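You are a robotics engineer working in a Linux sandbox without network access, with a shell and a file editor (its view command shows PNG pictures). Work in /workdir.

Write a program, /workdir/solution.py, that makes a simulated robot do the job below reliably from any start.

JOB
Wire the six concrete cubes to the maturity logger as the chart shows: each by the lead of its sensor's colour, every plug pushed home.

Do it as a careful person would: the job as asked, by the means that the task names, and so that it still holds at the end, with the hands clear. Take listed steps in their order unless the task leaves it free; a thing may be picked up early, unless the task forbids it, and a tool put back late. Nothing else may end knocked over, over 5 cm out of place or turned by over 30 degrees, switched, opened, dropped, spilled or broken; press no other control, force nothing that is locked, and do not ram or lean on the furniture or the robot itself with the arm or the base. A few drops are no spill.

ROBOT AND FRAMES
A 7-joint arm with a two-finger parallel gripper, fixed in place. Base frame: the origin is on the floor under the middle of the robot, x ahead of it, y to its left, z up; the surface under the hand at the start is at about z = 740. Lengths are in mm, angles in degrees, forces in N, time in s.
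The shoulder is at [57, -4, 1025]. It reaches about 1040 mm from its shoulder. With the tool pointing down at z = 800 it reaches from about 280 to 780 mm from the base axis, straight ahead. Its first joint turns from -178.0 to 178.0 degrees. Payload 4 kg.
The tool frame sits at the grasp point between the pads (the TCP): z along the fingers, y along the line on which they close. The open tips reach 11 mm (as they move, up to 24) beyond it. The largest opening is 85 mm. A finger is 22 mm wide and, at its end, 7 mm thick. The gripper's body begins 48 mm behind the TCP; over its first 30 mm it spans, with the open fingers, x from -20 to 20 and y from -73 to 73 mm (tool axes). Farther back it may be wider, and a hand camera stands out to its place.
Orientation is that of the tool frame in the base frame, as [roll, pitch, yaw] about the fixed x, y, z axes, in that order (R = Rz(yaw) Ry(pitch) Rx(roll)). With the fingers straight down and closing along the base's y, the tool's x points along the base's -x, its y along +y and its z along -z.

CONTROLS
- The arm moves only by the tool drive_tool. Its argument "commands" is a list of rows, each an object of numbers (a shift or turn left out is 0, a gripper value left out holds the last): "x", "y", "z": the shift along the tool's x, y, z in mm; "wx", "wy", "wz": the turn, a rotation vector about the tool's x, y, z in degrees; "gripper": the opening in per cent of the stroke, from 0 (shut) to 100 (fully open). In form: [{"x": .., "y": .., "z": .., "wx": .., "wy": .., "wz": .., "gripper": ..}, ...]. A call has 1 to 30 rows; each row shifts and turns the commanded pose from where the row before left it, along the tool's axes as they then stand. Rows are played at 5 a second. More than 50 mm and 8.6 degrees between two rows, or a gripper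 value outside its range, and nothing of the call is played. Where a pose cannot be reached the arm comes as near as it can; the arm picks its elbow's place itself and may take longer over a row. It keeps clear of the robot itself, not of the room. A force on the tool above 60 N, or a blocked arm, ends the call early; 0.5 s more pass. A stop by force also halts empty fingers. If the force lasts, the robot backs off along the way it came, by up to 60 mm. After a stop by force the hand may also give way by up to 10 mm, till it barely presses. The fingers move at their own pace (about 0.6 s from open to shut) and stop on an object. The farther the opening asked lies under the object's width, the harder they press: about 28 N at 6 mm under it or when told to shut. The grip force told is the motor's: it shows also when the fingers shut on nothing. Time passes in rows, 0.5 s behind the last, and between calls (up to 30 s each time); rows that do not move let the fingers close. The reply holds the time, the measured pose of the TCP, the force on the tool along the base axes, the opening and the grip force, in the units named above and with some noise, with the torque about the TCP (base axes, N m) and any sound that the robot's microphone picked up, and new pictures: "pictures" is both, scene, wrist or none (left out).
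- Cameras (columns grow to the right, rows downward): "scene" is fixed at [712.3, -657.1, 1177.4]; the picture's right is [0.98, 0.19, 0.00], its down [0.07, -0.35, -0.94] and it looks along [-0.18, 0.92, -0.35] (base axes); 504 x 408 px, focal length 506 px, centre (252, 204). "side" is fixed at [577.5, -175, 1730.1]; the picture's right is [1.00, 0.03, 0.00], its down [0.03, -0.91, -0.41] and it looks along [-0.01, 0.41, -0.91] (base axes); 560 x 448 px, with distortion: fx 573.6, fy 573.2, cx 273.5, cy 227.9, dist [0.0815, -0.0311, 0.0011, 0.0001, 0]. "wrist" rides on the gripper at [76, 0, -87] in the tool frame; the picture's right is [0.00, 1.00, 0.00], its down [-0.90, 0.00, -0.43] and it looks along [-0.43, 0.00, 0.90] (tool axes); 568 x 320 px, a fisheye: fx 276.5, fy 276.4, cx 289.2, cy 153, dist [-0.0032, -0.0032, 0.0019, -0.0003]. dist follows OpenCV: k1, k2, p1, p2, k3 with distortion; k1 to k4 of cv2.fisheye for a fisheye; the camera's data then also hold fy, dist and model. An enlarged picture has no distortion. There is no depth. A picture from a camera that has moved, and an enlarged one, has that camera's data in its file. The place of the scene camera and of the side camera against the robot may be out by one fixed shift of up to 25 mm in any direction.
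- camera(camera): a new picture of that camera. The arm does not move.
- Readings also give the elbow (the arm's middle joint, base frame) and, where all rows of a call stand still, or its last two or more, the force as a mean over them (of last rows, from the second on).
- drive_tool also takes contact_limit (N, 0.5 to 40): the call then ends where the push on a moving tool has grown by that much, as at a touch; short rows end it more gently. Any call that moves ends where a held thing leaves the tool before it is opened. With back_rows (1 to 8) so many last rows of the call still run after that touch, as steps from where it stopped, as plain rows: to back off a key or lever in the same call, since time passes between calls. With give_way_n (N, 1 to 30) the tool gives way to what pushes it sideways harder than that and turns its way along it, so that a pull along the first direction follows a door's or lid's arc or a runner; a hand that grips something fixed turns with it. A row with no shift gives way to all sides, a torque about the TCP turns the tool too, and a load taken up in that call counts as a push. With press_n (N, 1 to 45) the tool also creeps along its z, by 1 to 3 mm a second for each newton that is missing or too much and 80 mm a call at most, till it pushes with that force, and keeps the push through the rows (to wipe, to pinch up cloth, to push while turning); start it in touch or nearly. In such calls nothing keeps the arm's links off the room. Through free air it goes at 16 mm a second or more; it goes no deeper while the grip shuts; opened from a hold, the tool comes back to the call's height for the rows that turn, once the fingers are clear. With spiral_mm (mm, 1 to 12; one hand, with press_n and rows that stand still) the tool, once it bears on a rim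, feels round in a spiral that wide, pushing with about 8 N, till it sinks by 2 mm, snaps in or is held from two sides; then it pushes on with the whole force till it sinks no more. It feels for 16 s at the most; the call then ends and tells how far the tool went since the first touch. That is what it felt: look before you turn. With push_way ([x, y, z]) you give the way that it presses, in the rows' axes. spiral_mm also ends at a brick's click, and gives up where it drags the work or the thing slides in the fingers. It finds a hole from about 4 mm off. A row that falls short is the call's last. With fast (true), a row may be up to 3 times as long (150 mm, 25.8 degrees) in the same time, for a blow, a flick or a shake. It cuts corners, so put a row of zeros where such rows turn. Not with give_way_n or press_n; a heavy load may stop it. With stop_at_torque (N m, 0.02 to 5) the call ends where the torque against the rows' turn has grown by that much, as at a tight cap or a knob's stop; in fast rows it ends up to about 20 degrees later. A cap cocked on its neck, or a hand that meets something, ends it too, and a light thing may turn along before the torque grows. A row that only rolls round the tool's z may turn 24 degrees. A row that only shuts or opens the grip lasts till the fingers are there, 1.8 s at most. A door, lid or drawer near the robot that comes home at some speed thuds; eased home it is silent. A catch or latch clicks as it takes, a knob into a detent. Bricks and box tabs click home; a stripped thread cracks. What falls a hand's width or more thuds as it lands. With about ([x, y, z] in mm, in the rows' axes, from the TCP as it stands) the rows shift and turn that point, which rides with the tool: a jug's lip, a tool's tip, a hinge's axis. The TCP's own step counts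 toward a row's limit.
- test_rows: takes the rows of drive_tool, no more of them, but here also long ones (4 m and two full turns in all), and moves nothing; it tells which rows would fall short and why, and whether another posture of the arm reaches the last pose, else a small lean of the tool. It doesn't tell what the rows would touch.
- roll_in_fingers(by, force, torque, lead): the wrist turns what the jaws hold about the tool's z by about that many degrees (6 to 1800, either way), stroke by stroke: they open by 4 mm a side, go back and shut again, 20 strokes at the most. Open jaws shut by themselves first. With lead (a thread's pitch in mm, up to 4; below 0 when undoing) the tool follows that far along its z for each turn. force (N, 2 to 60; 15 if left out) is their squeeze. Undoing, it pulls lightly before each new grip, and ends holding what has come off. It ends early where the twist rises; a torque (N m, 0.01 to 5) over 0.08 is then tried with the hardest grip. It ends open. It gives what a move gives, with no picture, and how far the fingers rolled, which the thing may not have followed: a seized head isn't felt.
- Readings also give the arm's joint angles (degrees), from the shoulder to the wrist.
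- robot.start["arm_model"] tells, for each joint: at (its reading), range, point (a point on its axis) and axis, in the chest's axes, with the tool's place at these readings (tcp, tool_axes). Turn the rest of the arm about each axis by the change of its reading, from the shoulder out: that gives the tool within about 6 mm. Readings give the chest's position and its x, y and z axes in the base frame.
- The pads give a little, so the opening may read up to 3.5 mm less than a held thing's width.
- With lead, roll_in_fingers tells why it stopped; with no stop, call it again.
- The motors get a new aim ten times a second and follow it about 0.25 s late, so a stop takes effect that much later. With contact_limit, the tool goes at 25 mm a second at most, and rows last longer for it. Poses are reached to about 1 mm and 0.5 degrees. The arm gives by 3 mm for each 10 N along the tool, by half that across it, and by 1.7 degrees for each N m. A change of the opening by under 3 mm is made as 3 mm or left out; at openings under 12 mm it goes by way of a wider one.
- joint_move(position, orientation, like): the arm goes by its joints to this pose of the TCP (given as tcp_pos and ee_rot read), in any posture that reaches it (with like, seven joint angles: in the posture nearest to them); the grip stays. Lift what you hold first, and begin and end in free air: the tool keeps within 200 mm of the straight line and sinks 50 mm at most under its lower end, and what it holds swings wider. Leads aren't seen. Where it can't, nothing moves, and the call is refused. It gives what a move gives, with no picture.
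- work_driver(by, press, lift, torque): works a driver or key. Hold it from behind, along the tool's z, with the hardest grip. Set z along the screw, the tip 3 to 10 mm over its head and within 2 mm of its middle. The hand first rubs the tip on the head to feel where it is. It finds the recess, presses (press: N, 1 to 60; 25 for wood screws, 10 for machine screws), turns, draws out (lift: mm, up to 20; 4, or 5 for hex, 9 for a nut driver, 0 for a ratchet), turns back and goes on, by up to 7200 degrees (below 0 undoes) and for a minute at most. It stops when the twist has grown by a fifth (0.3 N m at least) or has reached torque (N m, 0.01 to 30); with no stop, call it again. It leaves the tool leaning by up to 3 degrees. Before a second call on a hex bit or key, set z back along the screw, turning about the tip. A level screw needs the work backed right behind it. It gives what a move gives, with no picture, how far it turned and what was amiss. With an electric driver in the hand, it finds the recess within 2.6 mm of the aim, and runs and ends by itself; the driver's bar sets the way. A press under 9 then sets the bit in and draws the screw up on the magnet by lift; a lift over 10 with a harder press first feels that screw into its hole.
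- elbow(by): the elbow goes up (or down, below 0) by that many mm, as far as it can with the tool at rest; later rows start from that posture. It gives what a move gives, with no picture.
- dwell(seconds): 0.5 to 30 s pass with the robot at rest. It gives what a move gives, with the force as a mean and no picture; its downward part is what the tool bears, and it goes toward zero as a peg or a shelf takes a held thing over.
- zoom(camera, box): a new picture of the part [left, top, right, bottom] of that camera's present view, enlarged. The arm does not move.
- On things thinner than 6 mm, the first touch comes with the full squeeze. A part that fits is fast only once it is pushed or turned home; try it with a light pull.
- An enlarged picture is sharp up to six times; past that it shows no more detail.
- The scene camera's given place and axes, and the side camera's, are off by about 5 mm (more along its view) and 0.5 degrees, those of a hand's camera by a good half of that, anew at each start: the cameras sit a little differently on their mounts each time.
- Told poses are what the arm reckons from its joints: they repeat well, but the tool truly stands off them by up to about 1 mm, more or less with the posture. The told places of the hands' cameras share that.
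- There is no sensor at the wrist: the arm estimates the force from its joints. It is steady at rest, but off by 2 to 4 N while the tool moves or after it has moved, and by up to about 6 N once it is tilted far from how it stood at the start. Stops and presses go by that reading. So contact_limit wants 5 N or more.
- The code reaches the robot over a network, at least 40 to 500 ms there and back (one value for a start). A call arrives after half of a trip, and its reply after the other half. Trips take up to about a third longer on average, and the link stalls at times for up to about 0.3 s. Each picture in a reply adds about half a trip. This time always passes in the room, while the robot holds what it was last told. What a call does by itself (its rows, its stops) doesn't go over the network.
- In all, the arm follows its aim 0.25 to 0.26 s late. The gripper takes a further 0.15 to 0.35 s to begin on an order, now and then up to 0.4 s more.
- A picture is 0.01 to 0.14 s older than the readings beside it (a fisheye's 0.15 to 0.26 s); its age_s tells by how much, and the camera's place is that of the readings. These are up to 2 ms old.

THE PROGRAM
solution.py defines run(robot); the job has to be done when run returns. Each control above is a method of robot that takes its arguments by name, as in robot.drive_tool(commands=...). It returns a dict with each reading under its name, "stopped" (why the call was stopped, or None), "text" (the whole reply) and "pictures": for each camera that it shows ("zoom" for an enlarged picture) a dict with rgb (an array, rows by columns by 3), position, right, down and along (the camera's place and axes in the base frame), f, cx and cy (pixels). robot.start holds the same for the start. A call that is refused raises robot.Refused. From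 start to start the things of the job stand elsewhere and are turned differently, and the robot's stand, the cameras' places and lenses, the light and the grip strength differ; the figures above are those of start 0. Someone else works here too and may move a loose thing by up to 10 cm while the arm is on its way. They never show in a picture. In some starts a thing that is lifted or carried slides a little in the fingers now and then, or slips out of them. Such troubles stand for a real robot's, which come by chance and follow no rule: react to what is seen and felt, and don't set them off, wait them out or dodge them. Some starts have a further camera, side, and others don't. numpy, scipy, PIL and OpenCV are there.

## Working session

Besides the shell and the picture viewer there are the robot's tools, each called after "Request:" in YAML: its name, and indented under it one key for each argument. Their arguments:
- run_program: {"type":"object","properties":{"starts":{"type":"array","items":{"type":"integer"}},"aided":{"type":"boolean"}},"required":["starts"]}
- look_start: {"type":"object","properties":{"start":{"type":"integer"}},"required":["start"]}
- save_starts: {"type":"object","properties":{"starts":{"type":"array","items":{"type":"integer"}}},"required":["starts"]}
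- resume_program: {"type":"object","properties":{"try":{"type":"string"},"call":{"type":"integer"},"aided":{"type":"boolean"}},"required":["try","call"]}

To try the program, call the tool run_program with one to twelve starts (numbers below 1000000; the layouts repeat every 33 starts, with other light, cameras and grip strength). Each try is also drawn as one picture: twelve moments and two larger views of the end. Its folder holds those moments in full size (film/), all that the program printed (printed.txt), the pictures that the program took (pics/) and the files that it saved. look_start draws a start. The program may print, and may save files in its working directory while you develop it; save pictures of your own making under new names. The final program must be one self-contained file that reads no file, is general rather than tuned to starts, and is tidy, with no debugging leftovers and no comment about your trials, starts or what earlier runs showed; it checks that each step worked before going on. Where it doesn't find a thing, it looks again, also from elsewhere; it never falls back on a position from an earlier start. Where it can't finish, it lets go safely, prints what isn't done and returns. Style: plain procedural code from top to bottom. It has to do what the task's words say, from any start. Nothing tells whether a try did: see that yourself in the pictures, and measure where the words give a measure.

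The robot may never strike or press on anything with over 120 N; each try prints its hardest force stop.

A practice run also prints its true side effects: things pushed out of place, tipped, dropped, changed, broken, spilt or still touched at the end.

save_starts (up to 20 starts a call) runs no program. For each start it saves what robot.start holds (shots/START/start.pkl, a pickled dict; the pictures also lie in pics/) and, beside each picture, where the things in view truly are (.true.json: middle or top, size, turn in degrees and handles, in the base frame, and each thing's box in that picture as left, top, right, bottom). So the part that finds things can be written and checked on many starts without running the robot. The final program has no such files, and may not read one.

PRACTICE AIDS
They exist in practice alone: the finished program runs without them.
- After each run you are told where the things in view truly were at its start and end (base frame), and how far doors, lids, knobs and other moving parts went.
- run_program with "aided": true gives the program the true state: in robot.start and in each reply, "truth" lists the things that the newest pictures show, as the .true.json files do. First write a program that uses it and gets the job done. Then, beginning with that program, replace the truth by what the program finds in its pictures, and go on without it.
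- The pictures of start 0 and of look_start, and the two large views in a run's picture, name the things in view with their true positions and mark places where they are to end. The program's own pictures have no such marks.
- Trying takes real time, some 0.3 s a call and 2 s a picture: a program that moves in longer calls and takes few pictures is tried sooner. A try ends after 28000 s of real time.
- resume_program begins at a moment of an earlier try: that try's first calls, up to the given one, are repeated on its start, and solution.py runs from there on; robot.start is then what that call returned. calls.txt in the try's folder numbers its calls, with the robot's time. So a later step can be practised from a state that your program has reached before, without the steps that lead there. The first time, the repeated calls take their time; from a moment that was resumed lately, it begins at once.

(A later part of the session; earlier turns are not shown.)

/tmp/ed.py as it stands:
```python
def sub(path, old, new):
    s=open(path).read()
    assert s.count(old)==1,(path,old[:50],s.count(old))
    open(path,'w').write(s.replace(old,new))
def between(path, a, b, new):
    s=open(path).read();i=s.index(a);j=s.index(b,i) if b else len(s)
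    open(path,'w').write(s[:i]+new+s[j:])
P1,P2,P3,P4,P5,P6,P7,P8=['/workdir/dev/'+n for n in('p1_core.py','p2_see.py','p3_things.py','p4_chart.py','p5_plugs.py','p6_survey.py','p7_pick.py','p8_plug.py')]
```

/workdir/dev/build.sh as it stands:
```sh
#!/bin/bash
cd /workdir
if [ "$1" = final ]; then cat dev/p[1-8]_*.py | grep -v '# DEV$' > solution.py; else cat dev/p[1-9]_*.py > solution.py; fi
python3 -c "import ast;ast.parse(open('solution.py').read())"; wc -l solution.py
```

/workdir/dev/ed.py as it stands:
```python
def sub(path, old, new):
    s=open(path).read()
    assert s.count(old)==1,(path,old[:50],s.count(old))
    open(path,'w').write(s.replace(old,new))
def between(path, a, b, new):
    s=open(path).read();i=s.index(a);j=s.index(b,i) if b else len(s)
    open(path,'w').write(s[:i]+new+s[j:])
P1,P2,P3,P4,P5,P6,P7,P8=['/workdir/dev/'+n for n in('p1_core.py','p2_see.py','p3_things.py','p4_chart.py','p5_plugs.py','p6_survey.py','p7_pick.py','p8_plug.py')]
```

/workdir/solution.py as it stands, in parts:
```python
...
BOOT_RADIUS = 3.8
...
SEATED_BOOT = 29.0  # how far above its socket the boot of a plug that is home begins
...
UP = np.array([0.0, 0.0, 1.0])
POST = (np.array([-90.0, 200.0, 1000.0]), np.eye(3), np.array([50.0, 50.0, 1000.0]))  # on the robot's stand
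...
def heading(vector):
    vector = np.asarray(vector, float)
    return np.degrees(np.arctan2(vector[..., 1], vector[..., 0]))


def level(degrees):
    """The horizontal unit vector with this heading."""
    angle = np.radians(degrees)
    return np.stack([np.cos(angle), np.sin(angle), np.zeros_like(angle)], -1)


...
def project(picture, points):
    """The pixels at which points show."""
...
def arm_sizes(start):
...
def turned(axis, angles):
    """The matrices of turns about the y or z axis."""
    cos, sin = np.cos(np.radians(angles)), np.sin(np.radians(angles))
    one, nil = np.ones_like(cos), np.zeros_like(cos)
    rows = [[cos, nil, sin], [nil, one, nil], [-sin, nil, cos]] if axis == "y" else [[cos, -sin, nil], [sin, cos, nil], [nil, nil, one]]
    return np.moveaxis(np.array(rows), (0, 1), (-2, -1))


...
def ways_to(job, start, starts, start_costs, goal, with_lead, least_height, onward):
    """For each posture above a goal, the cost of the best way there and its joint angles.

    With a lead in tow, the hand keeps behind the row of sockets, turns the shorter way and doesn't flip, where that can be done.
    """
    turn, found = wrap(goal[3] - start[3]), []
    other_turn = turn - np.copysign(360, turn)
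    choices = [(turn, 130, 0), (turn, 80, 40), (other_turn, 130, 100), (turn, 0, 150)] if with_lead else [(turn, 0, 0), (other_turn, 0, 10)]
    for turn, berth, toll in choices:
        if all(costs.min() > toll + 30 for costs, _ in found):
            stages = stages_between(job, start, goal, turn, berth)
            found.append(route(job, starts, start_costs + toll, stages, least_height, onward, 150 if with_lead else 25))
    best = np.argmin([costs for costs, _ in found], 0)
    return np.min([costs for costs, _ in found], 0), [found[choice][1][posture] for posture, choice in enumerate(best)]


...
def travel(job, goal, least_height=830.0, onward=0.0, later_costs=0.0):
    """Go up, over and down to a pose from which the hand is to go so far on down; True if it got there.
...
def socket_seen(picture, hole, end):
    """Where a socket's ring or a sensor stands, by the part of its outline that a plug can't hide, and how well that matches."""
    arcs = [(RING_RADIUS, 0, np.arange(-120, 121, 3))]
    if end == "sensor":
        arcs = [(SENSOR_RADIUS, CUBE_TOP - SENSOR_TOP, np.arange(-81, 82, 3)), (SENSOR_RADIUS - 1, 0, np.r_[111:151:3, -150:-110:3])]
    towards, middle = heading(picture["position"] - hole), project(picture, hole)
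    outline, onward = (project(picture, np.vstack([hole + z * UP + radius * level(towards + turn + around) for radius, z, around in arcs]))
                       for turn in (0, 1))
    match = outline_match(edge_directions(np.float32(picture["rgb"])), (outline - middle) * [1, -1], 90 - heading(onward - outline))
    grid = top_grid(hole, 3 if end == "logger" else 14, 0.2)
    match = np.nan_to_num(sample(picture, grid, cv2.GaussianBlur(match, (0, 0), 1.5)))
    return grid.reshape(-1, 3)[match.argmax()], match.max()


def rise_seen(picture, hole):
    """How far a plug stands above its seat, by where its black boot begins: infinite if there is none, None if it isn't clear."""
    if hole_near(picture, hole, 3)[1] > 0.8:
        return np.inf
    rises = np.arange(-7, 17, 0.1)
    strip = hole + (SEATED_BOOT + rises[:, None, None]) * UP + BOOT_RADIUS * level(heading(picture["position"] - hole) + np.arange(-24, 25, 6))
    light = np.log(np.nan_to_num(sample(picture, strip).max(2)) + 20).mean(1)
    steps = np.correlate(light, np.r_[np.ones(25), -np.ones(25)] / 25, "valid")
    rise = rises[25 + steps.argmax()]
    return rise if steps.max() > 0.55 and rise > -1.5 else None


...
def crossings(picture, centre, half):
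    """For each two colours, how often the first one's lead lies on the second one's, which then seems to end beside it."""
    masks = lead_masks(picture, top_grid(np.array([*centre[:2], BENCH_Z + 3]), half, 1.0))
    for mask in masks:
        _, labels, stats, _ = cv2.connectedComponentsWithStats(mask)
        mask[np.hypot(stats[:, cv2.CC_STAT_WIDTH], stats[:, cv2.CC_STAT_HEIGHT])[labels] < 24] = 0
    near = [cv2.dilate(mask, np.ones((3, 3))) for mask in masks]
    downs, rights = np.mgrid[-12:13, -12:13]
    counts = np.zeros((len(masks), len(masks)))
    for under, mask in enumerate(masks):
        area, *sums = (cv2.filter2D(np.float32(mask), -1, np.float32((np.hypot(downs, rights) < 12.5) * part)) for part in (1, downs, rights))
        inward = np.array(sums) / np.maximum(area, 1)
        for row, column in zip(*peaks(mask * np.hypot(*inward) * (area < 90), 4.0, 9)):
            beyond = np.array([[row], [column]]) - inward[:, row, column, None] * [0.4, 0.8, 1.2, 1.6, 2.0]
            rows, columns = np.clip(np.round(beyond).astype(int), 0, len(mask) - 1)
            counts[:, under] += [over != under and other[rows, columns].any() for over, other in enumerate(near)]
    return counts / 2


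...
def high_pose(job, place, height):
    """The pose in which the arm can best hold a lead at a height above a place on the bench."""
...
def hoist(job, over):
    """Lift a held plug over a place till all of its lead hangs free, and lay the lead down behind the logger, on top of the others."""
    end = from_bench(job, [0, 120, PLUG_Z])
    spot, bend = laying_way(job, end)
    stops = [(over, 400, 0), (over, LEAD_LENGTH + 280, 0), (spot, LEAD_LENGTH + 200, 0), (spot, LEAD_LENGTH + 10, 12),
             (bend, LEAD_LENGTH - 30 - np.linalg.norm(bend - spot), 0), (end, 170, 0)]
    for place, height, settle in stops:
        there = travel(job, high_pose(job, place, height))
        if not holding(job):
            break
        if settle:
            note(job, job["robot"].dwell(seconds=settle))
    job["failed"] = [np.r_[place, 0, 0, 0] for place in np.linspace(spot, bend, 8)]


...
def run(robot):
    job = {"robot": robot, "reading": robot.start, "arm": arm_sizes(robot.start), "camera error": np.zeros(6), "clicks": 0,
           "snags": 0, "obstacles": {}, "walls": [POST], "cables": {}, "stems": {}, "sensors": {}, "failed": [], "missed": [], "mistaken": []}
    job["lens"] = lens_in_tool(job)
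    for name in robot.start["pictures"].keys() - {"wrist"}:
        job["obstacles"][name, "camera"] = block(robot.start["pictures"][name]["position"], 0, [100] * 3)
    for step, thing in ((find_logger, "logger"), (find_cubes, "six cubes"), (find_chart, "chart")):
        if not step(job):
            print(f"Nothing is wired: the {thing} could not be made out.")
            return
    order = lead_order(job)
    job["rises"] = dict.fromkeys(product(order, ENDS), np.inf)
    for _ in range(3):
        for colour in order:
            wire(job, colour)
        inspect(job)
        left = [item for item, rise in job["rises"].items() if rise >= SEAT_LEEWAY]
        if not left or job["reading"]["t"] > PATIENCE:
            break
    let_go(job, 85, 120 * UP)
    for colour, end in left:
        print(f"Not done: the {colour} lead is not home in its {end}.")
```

```bash
cd /workdir; cat > dev/unused.py <<'E'
import ast,sys,collections
src=open('solution.py').read(); t=ast.parse(src)
loads=collections.Counter(n.id for n in ast.walk(t) if isinstance(n,ast.Name) and isinstance(n.ctx,ast.Load))
for n in t.body:
    if isinstance(n,ast.Assign):
        for x in ast.walk(n):
            if isinstance(x,ast.Name) and isinstance(x.ctx,ast.Store) and not loads[x.id]: print('const',x.id)
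    elif isinstance(n,ast.FunctionDef):
        if not loads[n.name]: print('func',n.name)
        st={x.id for x in ast.walk(n) if isinstance(x,ast.Name) and isinstance(x.ctx,ast.Store)}|{a.arg for f in ast.walk(n) if isinstance(f,(ast.FunctionDef,ast.Lambda)) for a in f.args.args}
        ld={x.id for x in ast.walk(n) if isinstance(x,ast.Name) and isinstance(x.ctx,ast.Load)}
        for v in st-ld-{'_'}: print('local',n.name,v)
    elif isinstance(n,(ast.Import,ast.ImportFrom)):
        for a in n.names:
            if not loads[a.asname or a.name]: print('import',a.name)
import builtins
defined={x.id for x in ast.walk(t) if isinstance(x,ast.Name) and isinstance(x.ctx,ast.Store)}|{f.name for f in ast.walk(t) if isinstance(f,ast.FunctionDef)}|{a.arg for f in ast.walk(t) if isinstance(f,(ast.FunctionDef,ast.Lambda)) for a in f.args.args+([f.args.vararg] if f.args.vararg else [])+([f.args.kwarg] if f.args.kwarg else [])}|{a.asname or a.name for n in t.body if isinstance(n,(ast.Import,ast.ImportFrom)) for a in n.names}|set(dir(builtins))
print('undefined',set(loads)-defined)
print('longest',max(map(len,src.splitlines())), sum(len(l)>140 for l in src.splitlines()))
E
python3 dev/unused.py; grep -n "# DEV" dev/p[1-8]_*.py | wc -l; grep -n "# DEV" dev/p[1-8]_*.py; grep -n "open(\|import os\|pickle" solution.py
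```

```text
local hoist there
func run
undefined set()
longest 143 3
43
dev/p1_core.py:220:    keep(job, picture)  # DEV
dev/p1_core.py:507:        if halvings == 0: log(job, "  REFUSED", pose, joints, np.round(job["reading"]["joint angles"]))  # DEV
dev/p1_core.py:510:    if np.abs(reading["joint angles"] - joints).max() > 35: log(job, "  OFF", np.round(reading["joint angles"]), joints.round())  # DEV
dev/p1_core.py:511:    if np.linalg.norm(reading["wrist_force"]) > 12: log(job, "  FORCE", np.round(reading["wrist_force"]), to_bench(job, pose[:3]).round() if "bench" in job else "")  # DEV
dev/p1_core.py:523:    log(job, "  way", costs.min(), np.min(costs + later_costs), "n", len(corners_of(job, way)), "turn", wrap(np.diff(poses_at(job, way)[:, 3])).sum(), "flips", int((np.abs(np.diff(way[:, 4])) > 170).sum()), "top", poses_at(job, way)[:, 2].max(), "q", way[-1].round())  # DEV
dev/p1_core.py:530:                log(job, "  STOPPED", job["reading"]["stopped"])  # DEV
dev/p1_core.py:537:        log(job, "  DOWN", job["reading"]["stopped"])  # DEV
dev/p1_core.py:539:    if miss(job, goal) > 5: log(job, "  MISS", present_pose(job) - goal, job["reading"]["wrist_force"])  # DEV
dev/p6_survey.py:24:    log(job, "logger", score, middle, angle, job["camera error"], [len(s[1]) for s in sightings], to_bench(job, job["arm"]["shoulder"]))  # DEV
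dev/p6_survey.py:58:            log(job, "cubes", {c: to_bench(job, p)[:2].round().tolist() for c, p in job["sensors"].items()})  # DEV
dev/p6_survey.py:70:                log(job, " cube again", sensor["score"], sensor["place"] - place)  # DEV
dev/p6_survey.py:85:            log(job, "chart", job["channels"], to_bench(job, [*stand[:2], 0]))  # DEV
dev/p7_pick.py:243:            log(job, colour, [(round(p["score"], 2), to_bench(job, p["place"]).round().tolist(), round(wrap(p["heading"] - job["angle"]))) for p in plugs], grasp and (grasp["kind"], round(grasp["cost"]), np.round(wrap(grasp["pose"][3:] - [plug["heading"], 0, 0])).tolist(), "way out" in grasp))  # DEV
dev/p7_pick.py:268:        log(job, " near", [(round(p["score"], 2), (p["place"] - plug["place"]).round(1)[:2].tolist(), round(wrap(p["heading"] - plug["heading"]))) for p in plugs])  # DEV
dev/p7_pick.py:276:        log(job, " grasp", grasp and (grasp["kind"], round(grasp["cost"]), "way out" in grasp, grasp.get("alone")))  # DEV
dev/p7_pick.py:311:        log(job, " take", kind, "touch", touch, "width", width, "miss", miss(job, pose), "up", grasp["height"])  # DEV
dev/p7_pick.py:324:        log(job, " grip", grip["slide"], round(grip["swing"]), grip["score"])  # DEV
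dev/p7_pick.py:368:    log(job, " spot", to_bench(job, spots[best])[:2], "turn", wrap(ways[best] - way), "cost", cost.min())  # DEV
dev/p7_pick.py:394:    log(job, " laid", there, miss(job, pose), job["reading"]["gripper_width"], "swing", can_swing)  # DEV
dev/p7_pick.py:422:    log(job, " tail", to_bench(job, spots[cost.argmin()])[:2], wrap(way[cost.argmin()] - job["angle"]), "bend", to_bench(job, bends[cost.argmin()])[:2], "cost", cost.min())  # DEV
dev/p7_pick.py:434:        log(job, " hoist", there, to_bench(job, present_pose(job)[:3]).round(), round(present_pose(job)[4]), np.round(job["reading"]["wrist_force"]), job["reading"]["gripper_width"])  # DEV
dev/p7_pick.py:435:        job["robot"].camera(camera="scene")  # DEV
dev/p7_pick.py:440:            job["robot"].camera(camera="scene")  # DEV
dev/p8_plug.py:58:        log(job, " poke", next_aim(tried), "depth", depth, "fit", grip["slide"], round(grip["swing"]), grip["score"], "tip", np.r_[ways @ (tip_of(job, grip) - hole), (tip_of(job, grip) - hole)[2]])  # DEV
dev/p8_plug.py:86:    close_up(job, hole + 20 * UP, 60)  # DEV
dev/p8_plug.py:88:    log(job, " swept", job["reading"]["stopped"], (present_pose(job) - pose)[:3] @ back, np.array(job["reading"]["wrist_force"]))  # DEV
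dev/p8_plug.py:89:    close_up(job, hole + 20 * UP, 80)  # DEV
dev/p8_plug.py:101:        log(job, " CARRY FAILED", job["reading"]["gripper_width"])  # DEV
dev/p8_plug.py:112:        log(job, " hole", "facing", wrap(pose[3] - job["angle"]), match, (seen - hole) @ level(np.array([pose[3], pose[3] + 90])).T, "fit", grip["slide"], round(grip["swing"]), grip["score"], in_place)  # DEV
dev/p8_plug.py:139:        log(job, "  bear", wanted, step, -ways @ (job["reading"]["wrist_force"] - at_rest), -ways @ (in_base(present_pose(job), [PAD_CORNER]) - in_base(pose, [PAD_CORNER]))[0], job["reading"]["gripper_width"], job["clicks"] - clicks, job["reading"]["stopped"] or "")  # DEV
dev/p8_plug.py:159:        log(job, " boot", width, (present_pose(job) - pose)[:3])  # DEV
dev/p8_plug.py:167:        log(job, " push", width, "click", job["clicks"] - clicks)  # DEV
dev/p8_plug.py:168:        close_up(job, in_base(pose, [PAD_CORNER])[0] - 13 * UP, 40)  # DEV
dev/p8_plug.py:197:        log(job, " seat", colour, end, turn, "match", match, "rise", rise, "off", np.linalg.norm(hole - socket_place(job, colour, end)))  # DEV
dev/p8_plug.py:227:        log(job, " pull", width, miss(job, pose))  # DEV
dev/p8_plug.py:228:        close_up(job, hole + 20 * UP, 40)  # DEV
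dev/p8_plug.py:233:        log(job, " pulled", grip["slide"], grip["swing"], grip["score"], tip_of(job, grip) - hole, np.array(job["reading"]["wrist_force"]), job["reading"]["gripper_width"])  # DEV
dev/p8_plug.py:291:    log(job, "==", colour, end)  # DEV
dev/p8_plug.py:318:        log(job, "FREE", colour)  # DEV
dev/p8_plug.py:339:    log(job, "order", [COLOURS[i] for i in order], [COLOURS[i][0] + "/" + COLOURS[j][0] + str(lies_on[i, j]) for i, j in zip(*np.nonzero(lies_on))])  # DEV
dev/p8_plug.py:360:    job["first"] = dict(job["sensors"])  # DEV
dev/p8_plug.py:373:    log(job, "moved", {c[0]: round(np.linalg.norm(job["sensors"][c] - p)) for c, p in job["first"].items()})  # DEV
dev/p8_plug.py:374:    print("plugged", 12 - len(left), "t", job["reading"]["t"])  # DEV
```

```bash
cd /workdir; ls runs | tail -15; ls runs/030_start92; cat dev/p9_dev.py; cat dev/ends.py
```

```text
028_start91
029_start59
029_start91
030_start101
030_start102
030_start105
030_start107
030_start108
030_start110
030_start120
030_start122
030_start124
030_start130
030_start92
030_start99
calls.txt
film
film.png
log.txt
meta.pkl
pics
printed.txt
solution.py


def log(job, *items):
    def short(v):
        if isinstance(v, (float, np.floating)): return '%.2f' % v
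        if isinstance(v, np.ndarray): return str(np.round(v, 1).tolist())
        return str(v).replace('np.float64', '').replace('np.float32', '')
    with open('log.txt', 'a') as f:
        print('%.0f #%d' % (job['reading']['t'], job.get('n', 0)), *map(short, items), file=f)


def keep(job, picture):
    import pickle
    job['n'] = job.get('n', 0) + 1
    meta = {k: v for k, v in picture.items() if k != 'rgb'}
    state = {k: v for k, v in job.items() if k not in ('robot', 'reading', 'lens', 'clutter')}
    with open('meta.pkl', 'ab') as f:
        pickle.dump((job['n'], meta, present_pose(job), state), f)


def moved_cubes(job, picture, along):
    out = {}
    for colour, place in job["first"].items():
        if abs(to_bench(job, place)[0] - along) < 180:
            found = [s for s in sensors_in(picture, place, 90) if np.linalg.norm(s["place"] - place) < 80]
            out[colour[0]] = round(np.linalg.norm(found[0]["place"] - place)) if found else None
    return out
import sys,glob,cv2,numpy as np
from mont import mont
ims=[]
for run in sorted(glob.glob('/workdir/runs/%s_start*'%sys.argv[1].zfill(3))):
    if len(sys.argv)>3 and run.split('start')[1] not in sys.argv[3:]: continue
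    fs=sorted(glob.glob(run+'/pics/*zoom.png'),key=lambda f:int(f.split('/')[-1].split('_')[0]))
    for f in fs[-3:]:
        i=cv2.imread(f)[:430];cv2.putText(i,run.split('start')[1],(5,35),0,1.2,(255,0,255),3);ims.append(i)
mont(ims,'/workdir/dev/b.png',3 if len(ims)<=12 else 6,float(sys.argv[2]))
```

```bash
cd /workdir/dev; python3 - <<'E'
from ed import *
sub(P7,'''        there = travel(job, high_pose(job, place, height))
''','''        travel(job, high_pose(job, place, height))
''')
sub(P7,'log(job, " hoist", there, ','log(job, " hoist", ')
E
cd /workdir; bash dev/build.sh final; python3 dev/unused.py; awk 'length>135 {print FILENAME":"FNR": "length}' solution.py
```

```text
1801 solution.py
func run
undefined set()
longest 143 3
solution.py:250: 136
solution.py:490: 140
solution.py:917: 139
solution.py:930: 143
solution.py:1039: 142
solution.py:1782: 142
```

View /workdir/runs/030_start122/film.png

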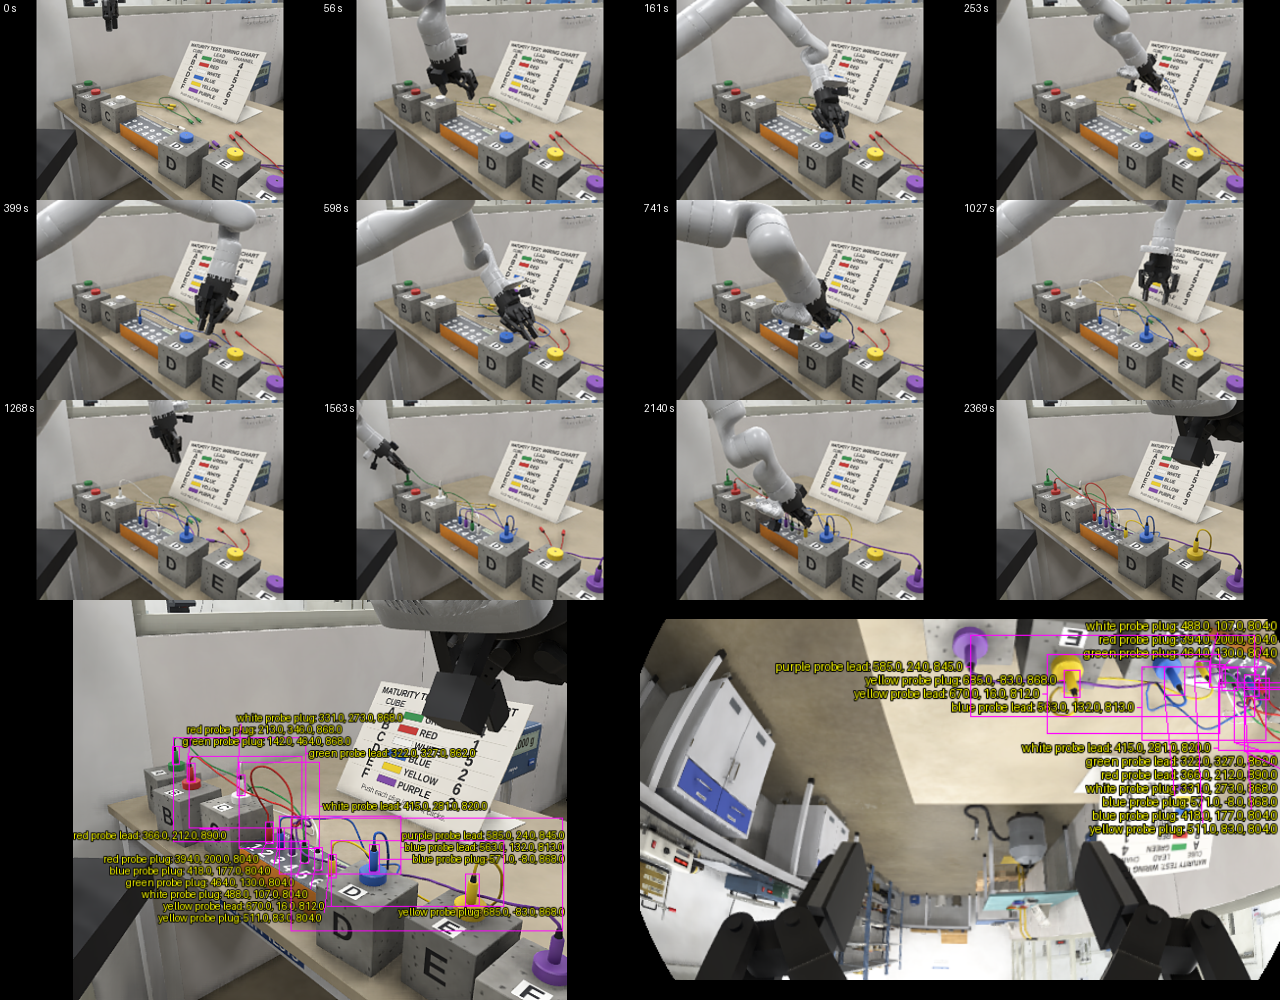

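```bash
cd /workdir/dev; python3 - <<'E'
from ed import *
sub(P1,'''    rows = [[cos, nil, sin], [nil, one, nil], [-sin, nil, cos]] if axis == "y" else [[cos, -sin, nil], [sin, cos, nil], [nil, nil, one]]
    return np.moveaxis(np.array(rows), (0, 1), (-2, -1))
''','''    rows = {"y": [[cos, nil, sin], [nil, one, nil], [-sin, nil, cos]], "z": [[cos, -sin, nil], [sin, cos, nil], [nil, nil, one]]}
    return np.moveaxis(np.array(rows[axis]), (0, 1), (-2, -1))
''')
sub(P1,'''    choices = [(turn, 130, 0), (turn, 80, 40), (other_turn, 130, 100), (turn, 0, 150)] if with_lead else [(turn, 0, 0), (other_turn, 0, 10)]
''','''    choices = [(turn, 0, 0), (other_turn, 0, 10)]
    if with_lead:
        choices = [(turn, 130, 0), (turn, 80, 40), (other_turn, 130, 100), (turn, 0, 150)]
''')
sub(P5,'''    outline, onward = (project(picture, np.vstack([hole + z * UP + radius * level(towards + turn + around) for radius, z, around in arcs]))
                       for turn in (0, 1))
''','''    outline, onward = (project(picture, np.vstack([hole + z * UP + radius * level(towards + turn + around)
                                                   for radius, z, around in arcs])) for turn in (0, 1))
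''')
sub(P5,'''    strip = hole + (SEATED_BOOT + rises[:, None, None]) * UP + BOOT_RADIUS * level(heading(picture["position"] - hole) + np.arange(-24, 25, 6))
''','''    near_side = BOOT_RADIUS * level(heading(picture["position"] - hole) + np.arange(-24, 25, 6))
    strip = hole + (SEATED_BOOT + rises[:, None, None]) * UP + near_side
''')
sub(P7,'''        area, *sums = (cv2.filter2D(np.float32(mask), -1, np.float32((np.hypot(downs, rights) < 12.5) * part)) for part in (1, downs, rights))
''','''        area, *sums = (cv2.filter2D(np.float32(mask), -1, np.float32((np.hypot(downs, rights) < 12.5) * part))
                       for part in (1, downs, rights))
''')
sub(P8,'''    job = {"robot": robot, "reading": robot.start, "arm": arm_sizes(robot.start), "camera error": np.zeros(6), "clicks": 0,
           "snags": 0, "obstacles": {}, "walls": [POST], "cables": {}, "stems": {}, "sensors": {}, "failed": [], "missed": [], "mistaken": []}
''','''    job = {"robot": robot, "reading": robot.start, "arm": arm_sizes(robot.start), "camera error": np.zeros(6),
           "obstacles": {}, "walls": [POST], "cables": {}, "stems": {}, "sensors": {},
           "clicks": 0, "snags": 0, "failed": [], "missed": [], "mistaken": []}
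''')
E
cd /workdir; bash dev/build.sh final; python3 dev/unused.py; cp solution.py old/final1.py; python3 -c "
import solution as s, numpy as np
print(s.turned('y',np.array([30.]))[0].round(2), s.turned('z',np.array([30.]))[0].round(2))"; rm -rf __pycache__; python3 -c "
done={26,11,25,23,21,31,0,2,3,6,8,9}
print([(n,n%33) for n in range(231,264) if n%33 not in done])"
```

```text
1806 solution.py
func run
undefined set()
longest 135 0
[[ 0.87  0.    0.5 ]
 [ 0.    1.    0.  ]
 [-0.5   0.    0.87]] [[ 0.87 -0.5   0.  ]
 [ 0.5   0.87  0.  ]
 [ 0.    0.    1.  ]]
[(232, 1), (235, 4), (236, 5), (238, 7), (241, 10), (243, 12), (244, 13), (245, 14), (246, 15), (247, 16), (248, 17), (249, 18), (250, 19), (251, 20), (253, 22), (255, 24), (258, 27), (259, 28), (260, 29), (261, 30), (263, 32)]
```

```bash
cd /workdir; cmp solution.py old/final1.py && echo same; ls runs | tail -3; python3 dev/unused.py
```

```text
same
030_start130
030_start92
030_start99
func run
undefined set()
longest 135 0
```

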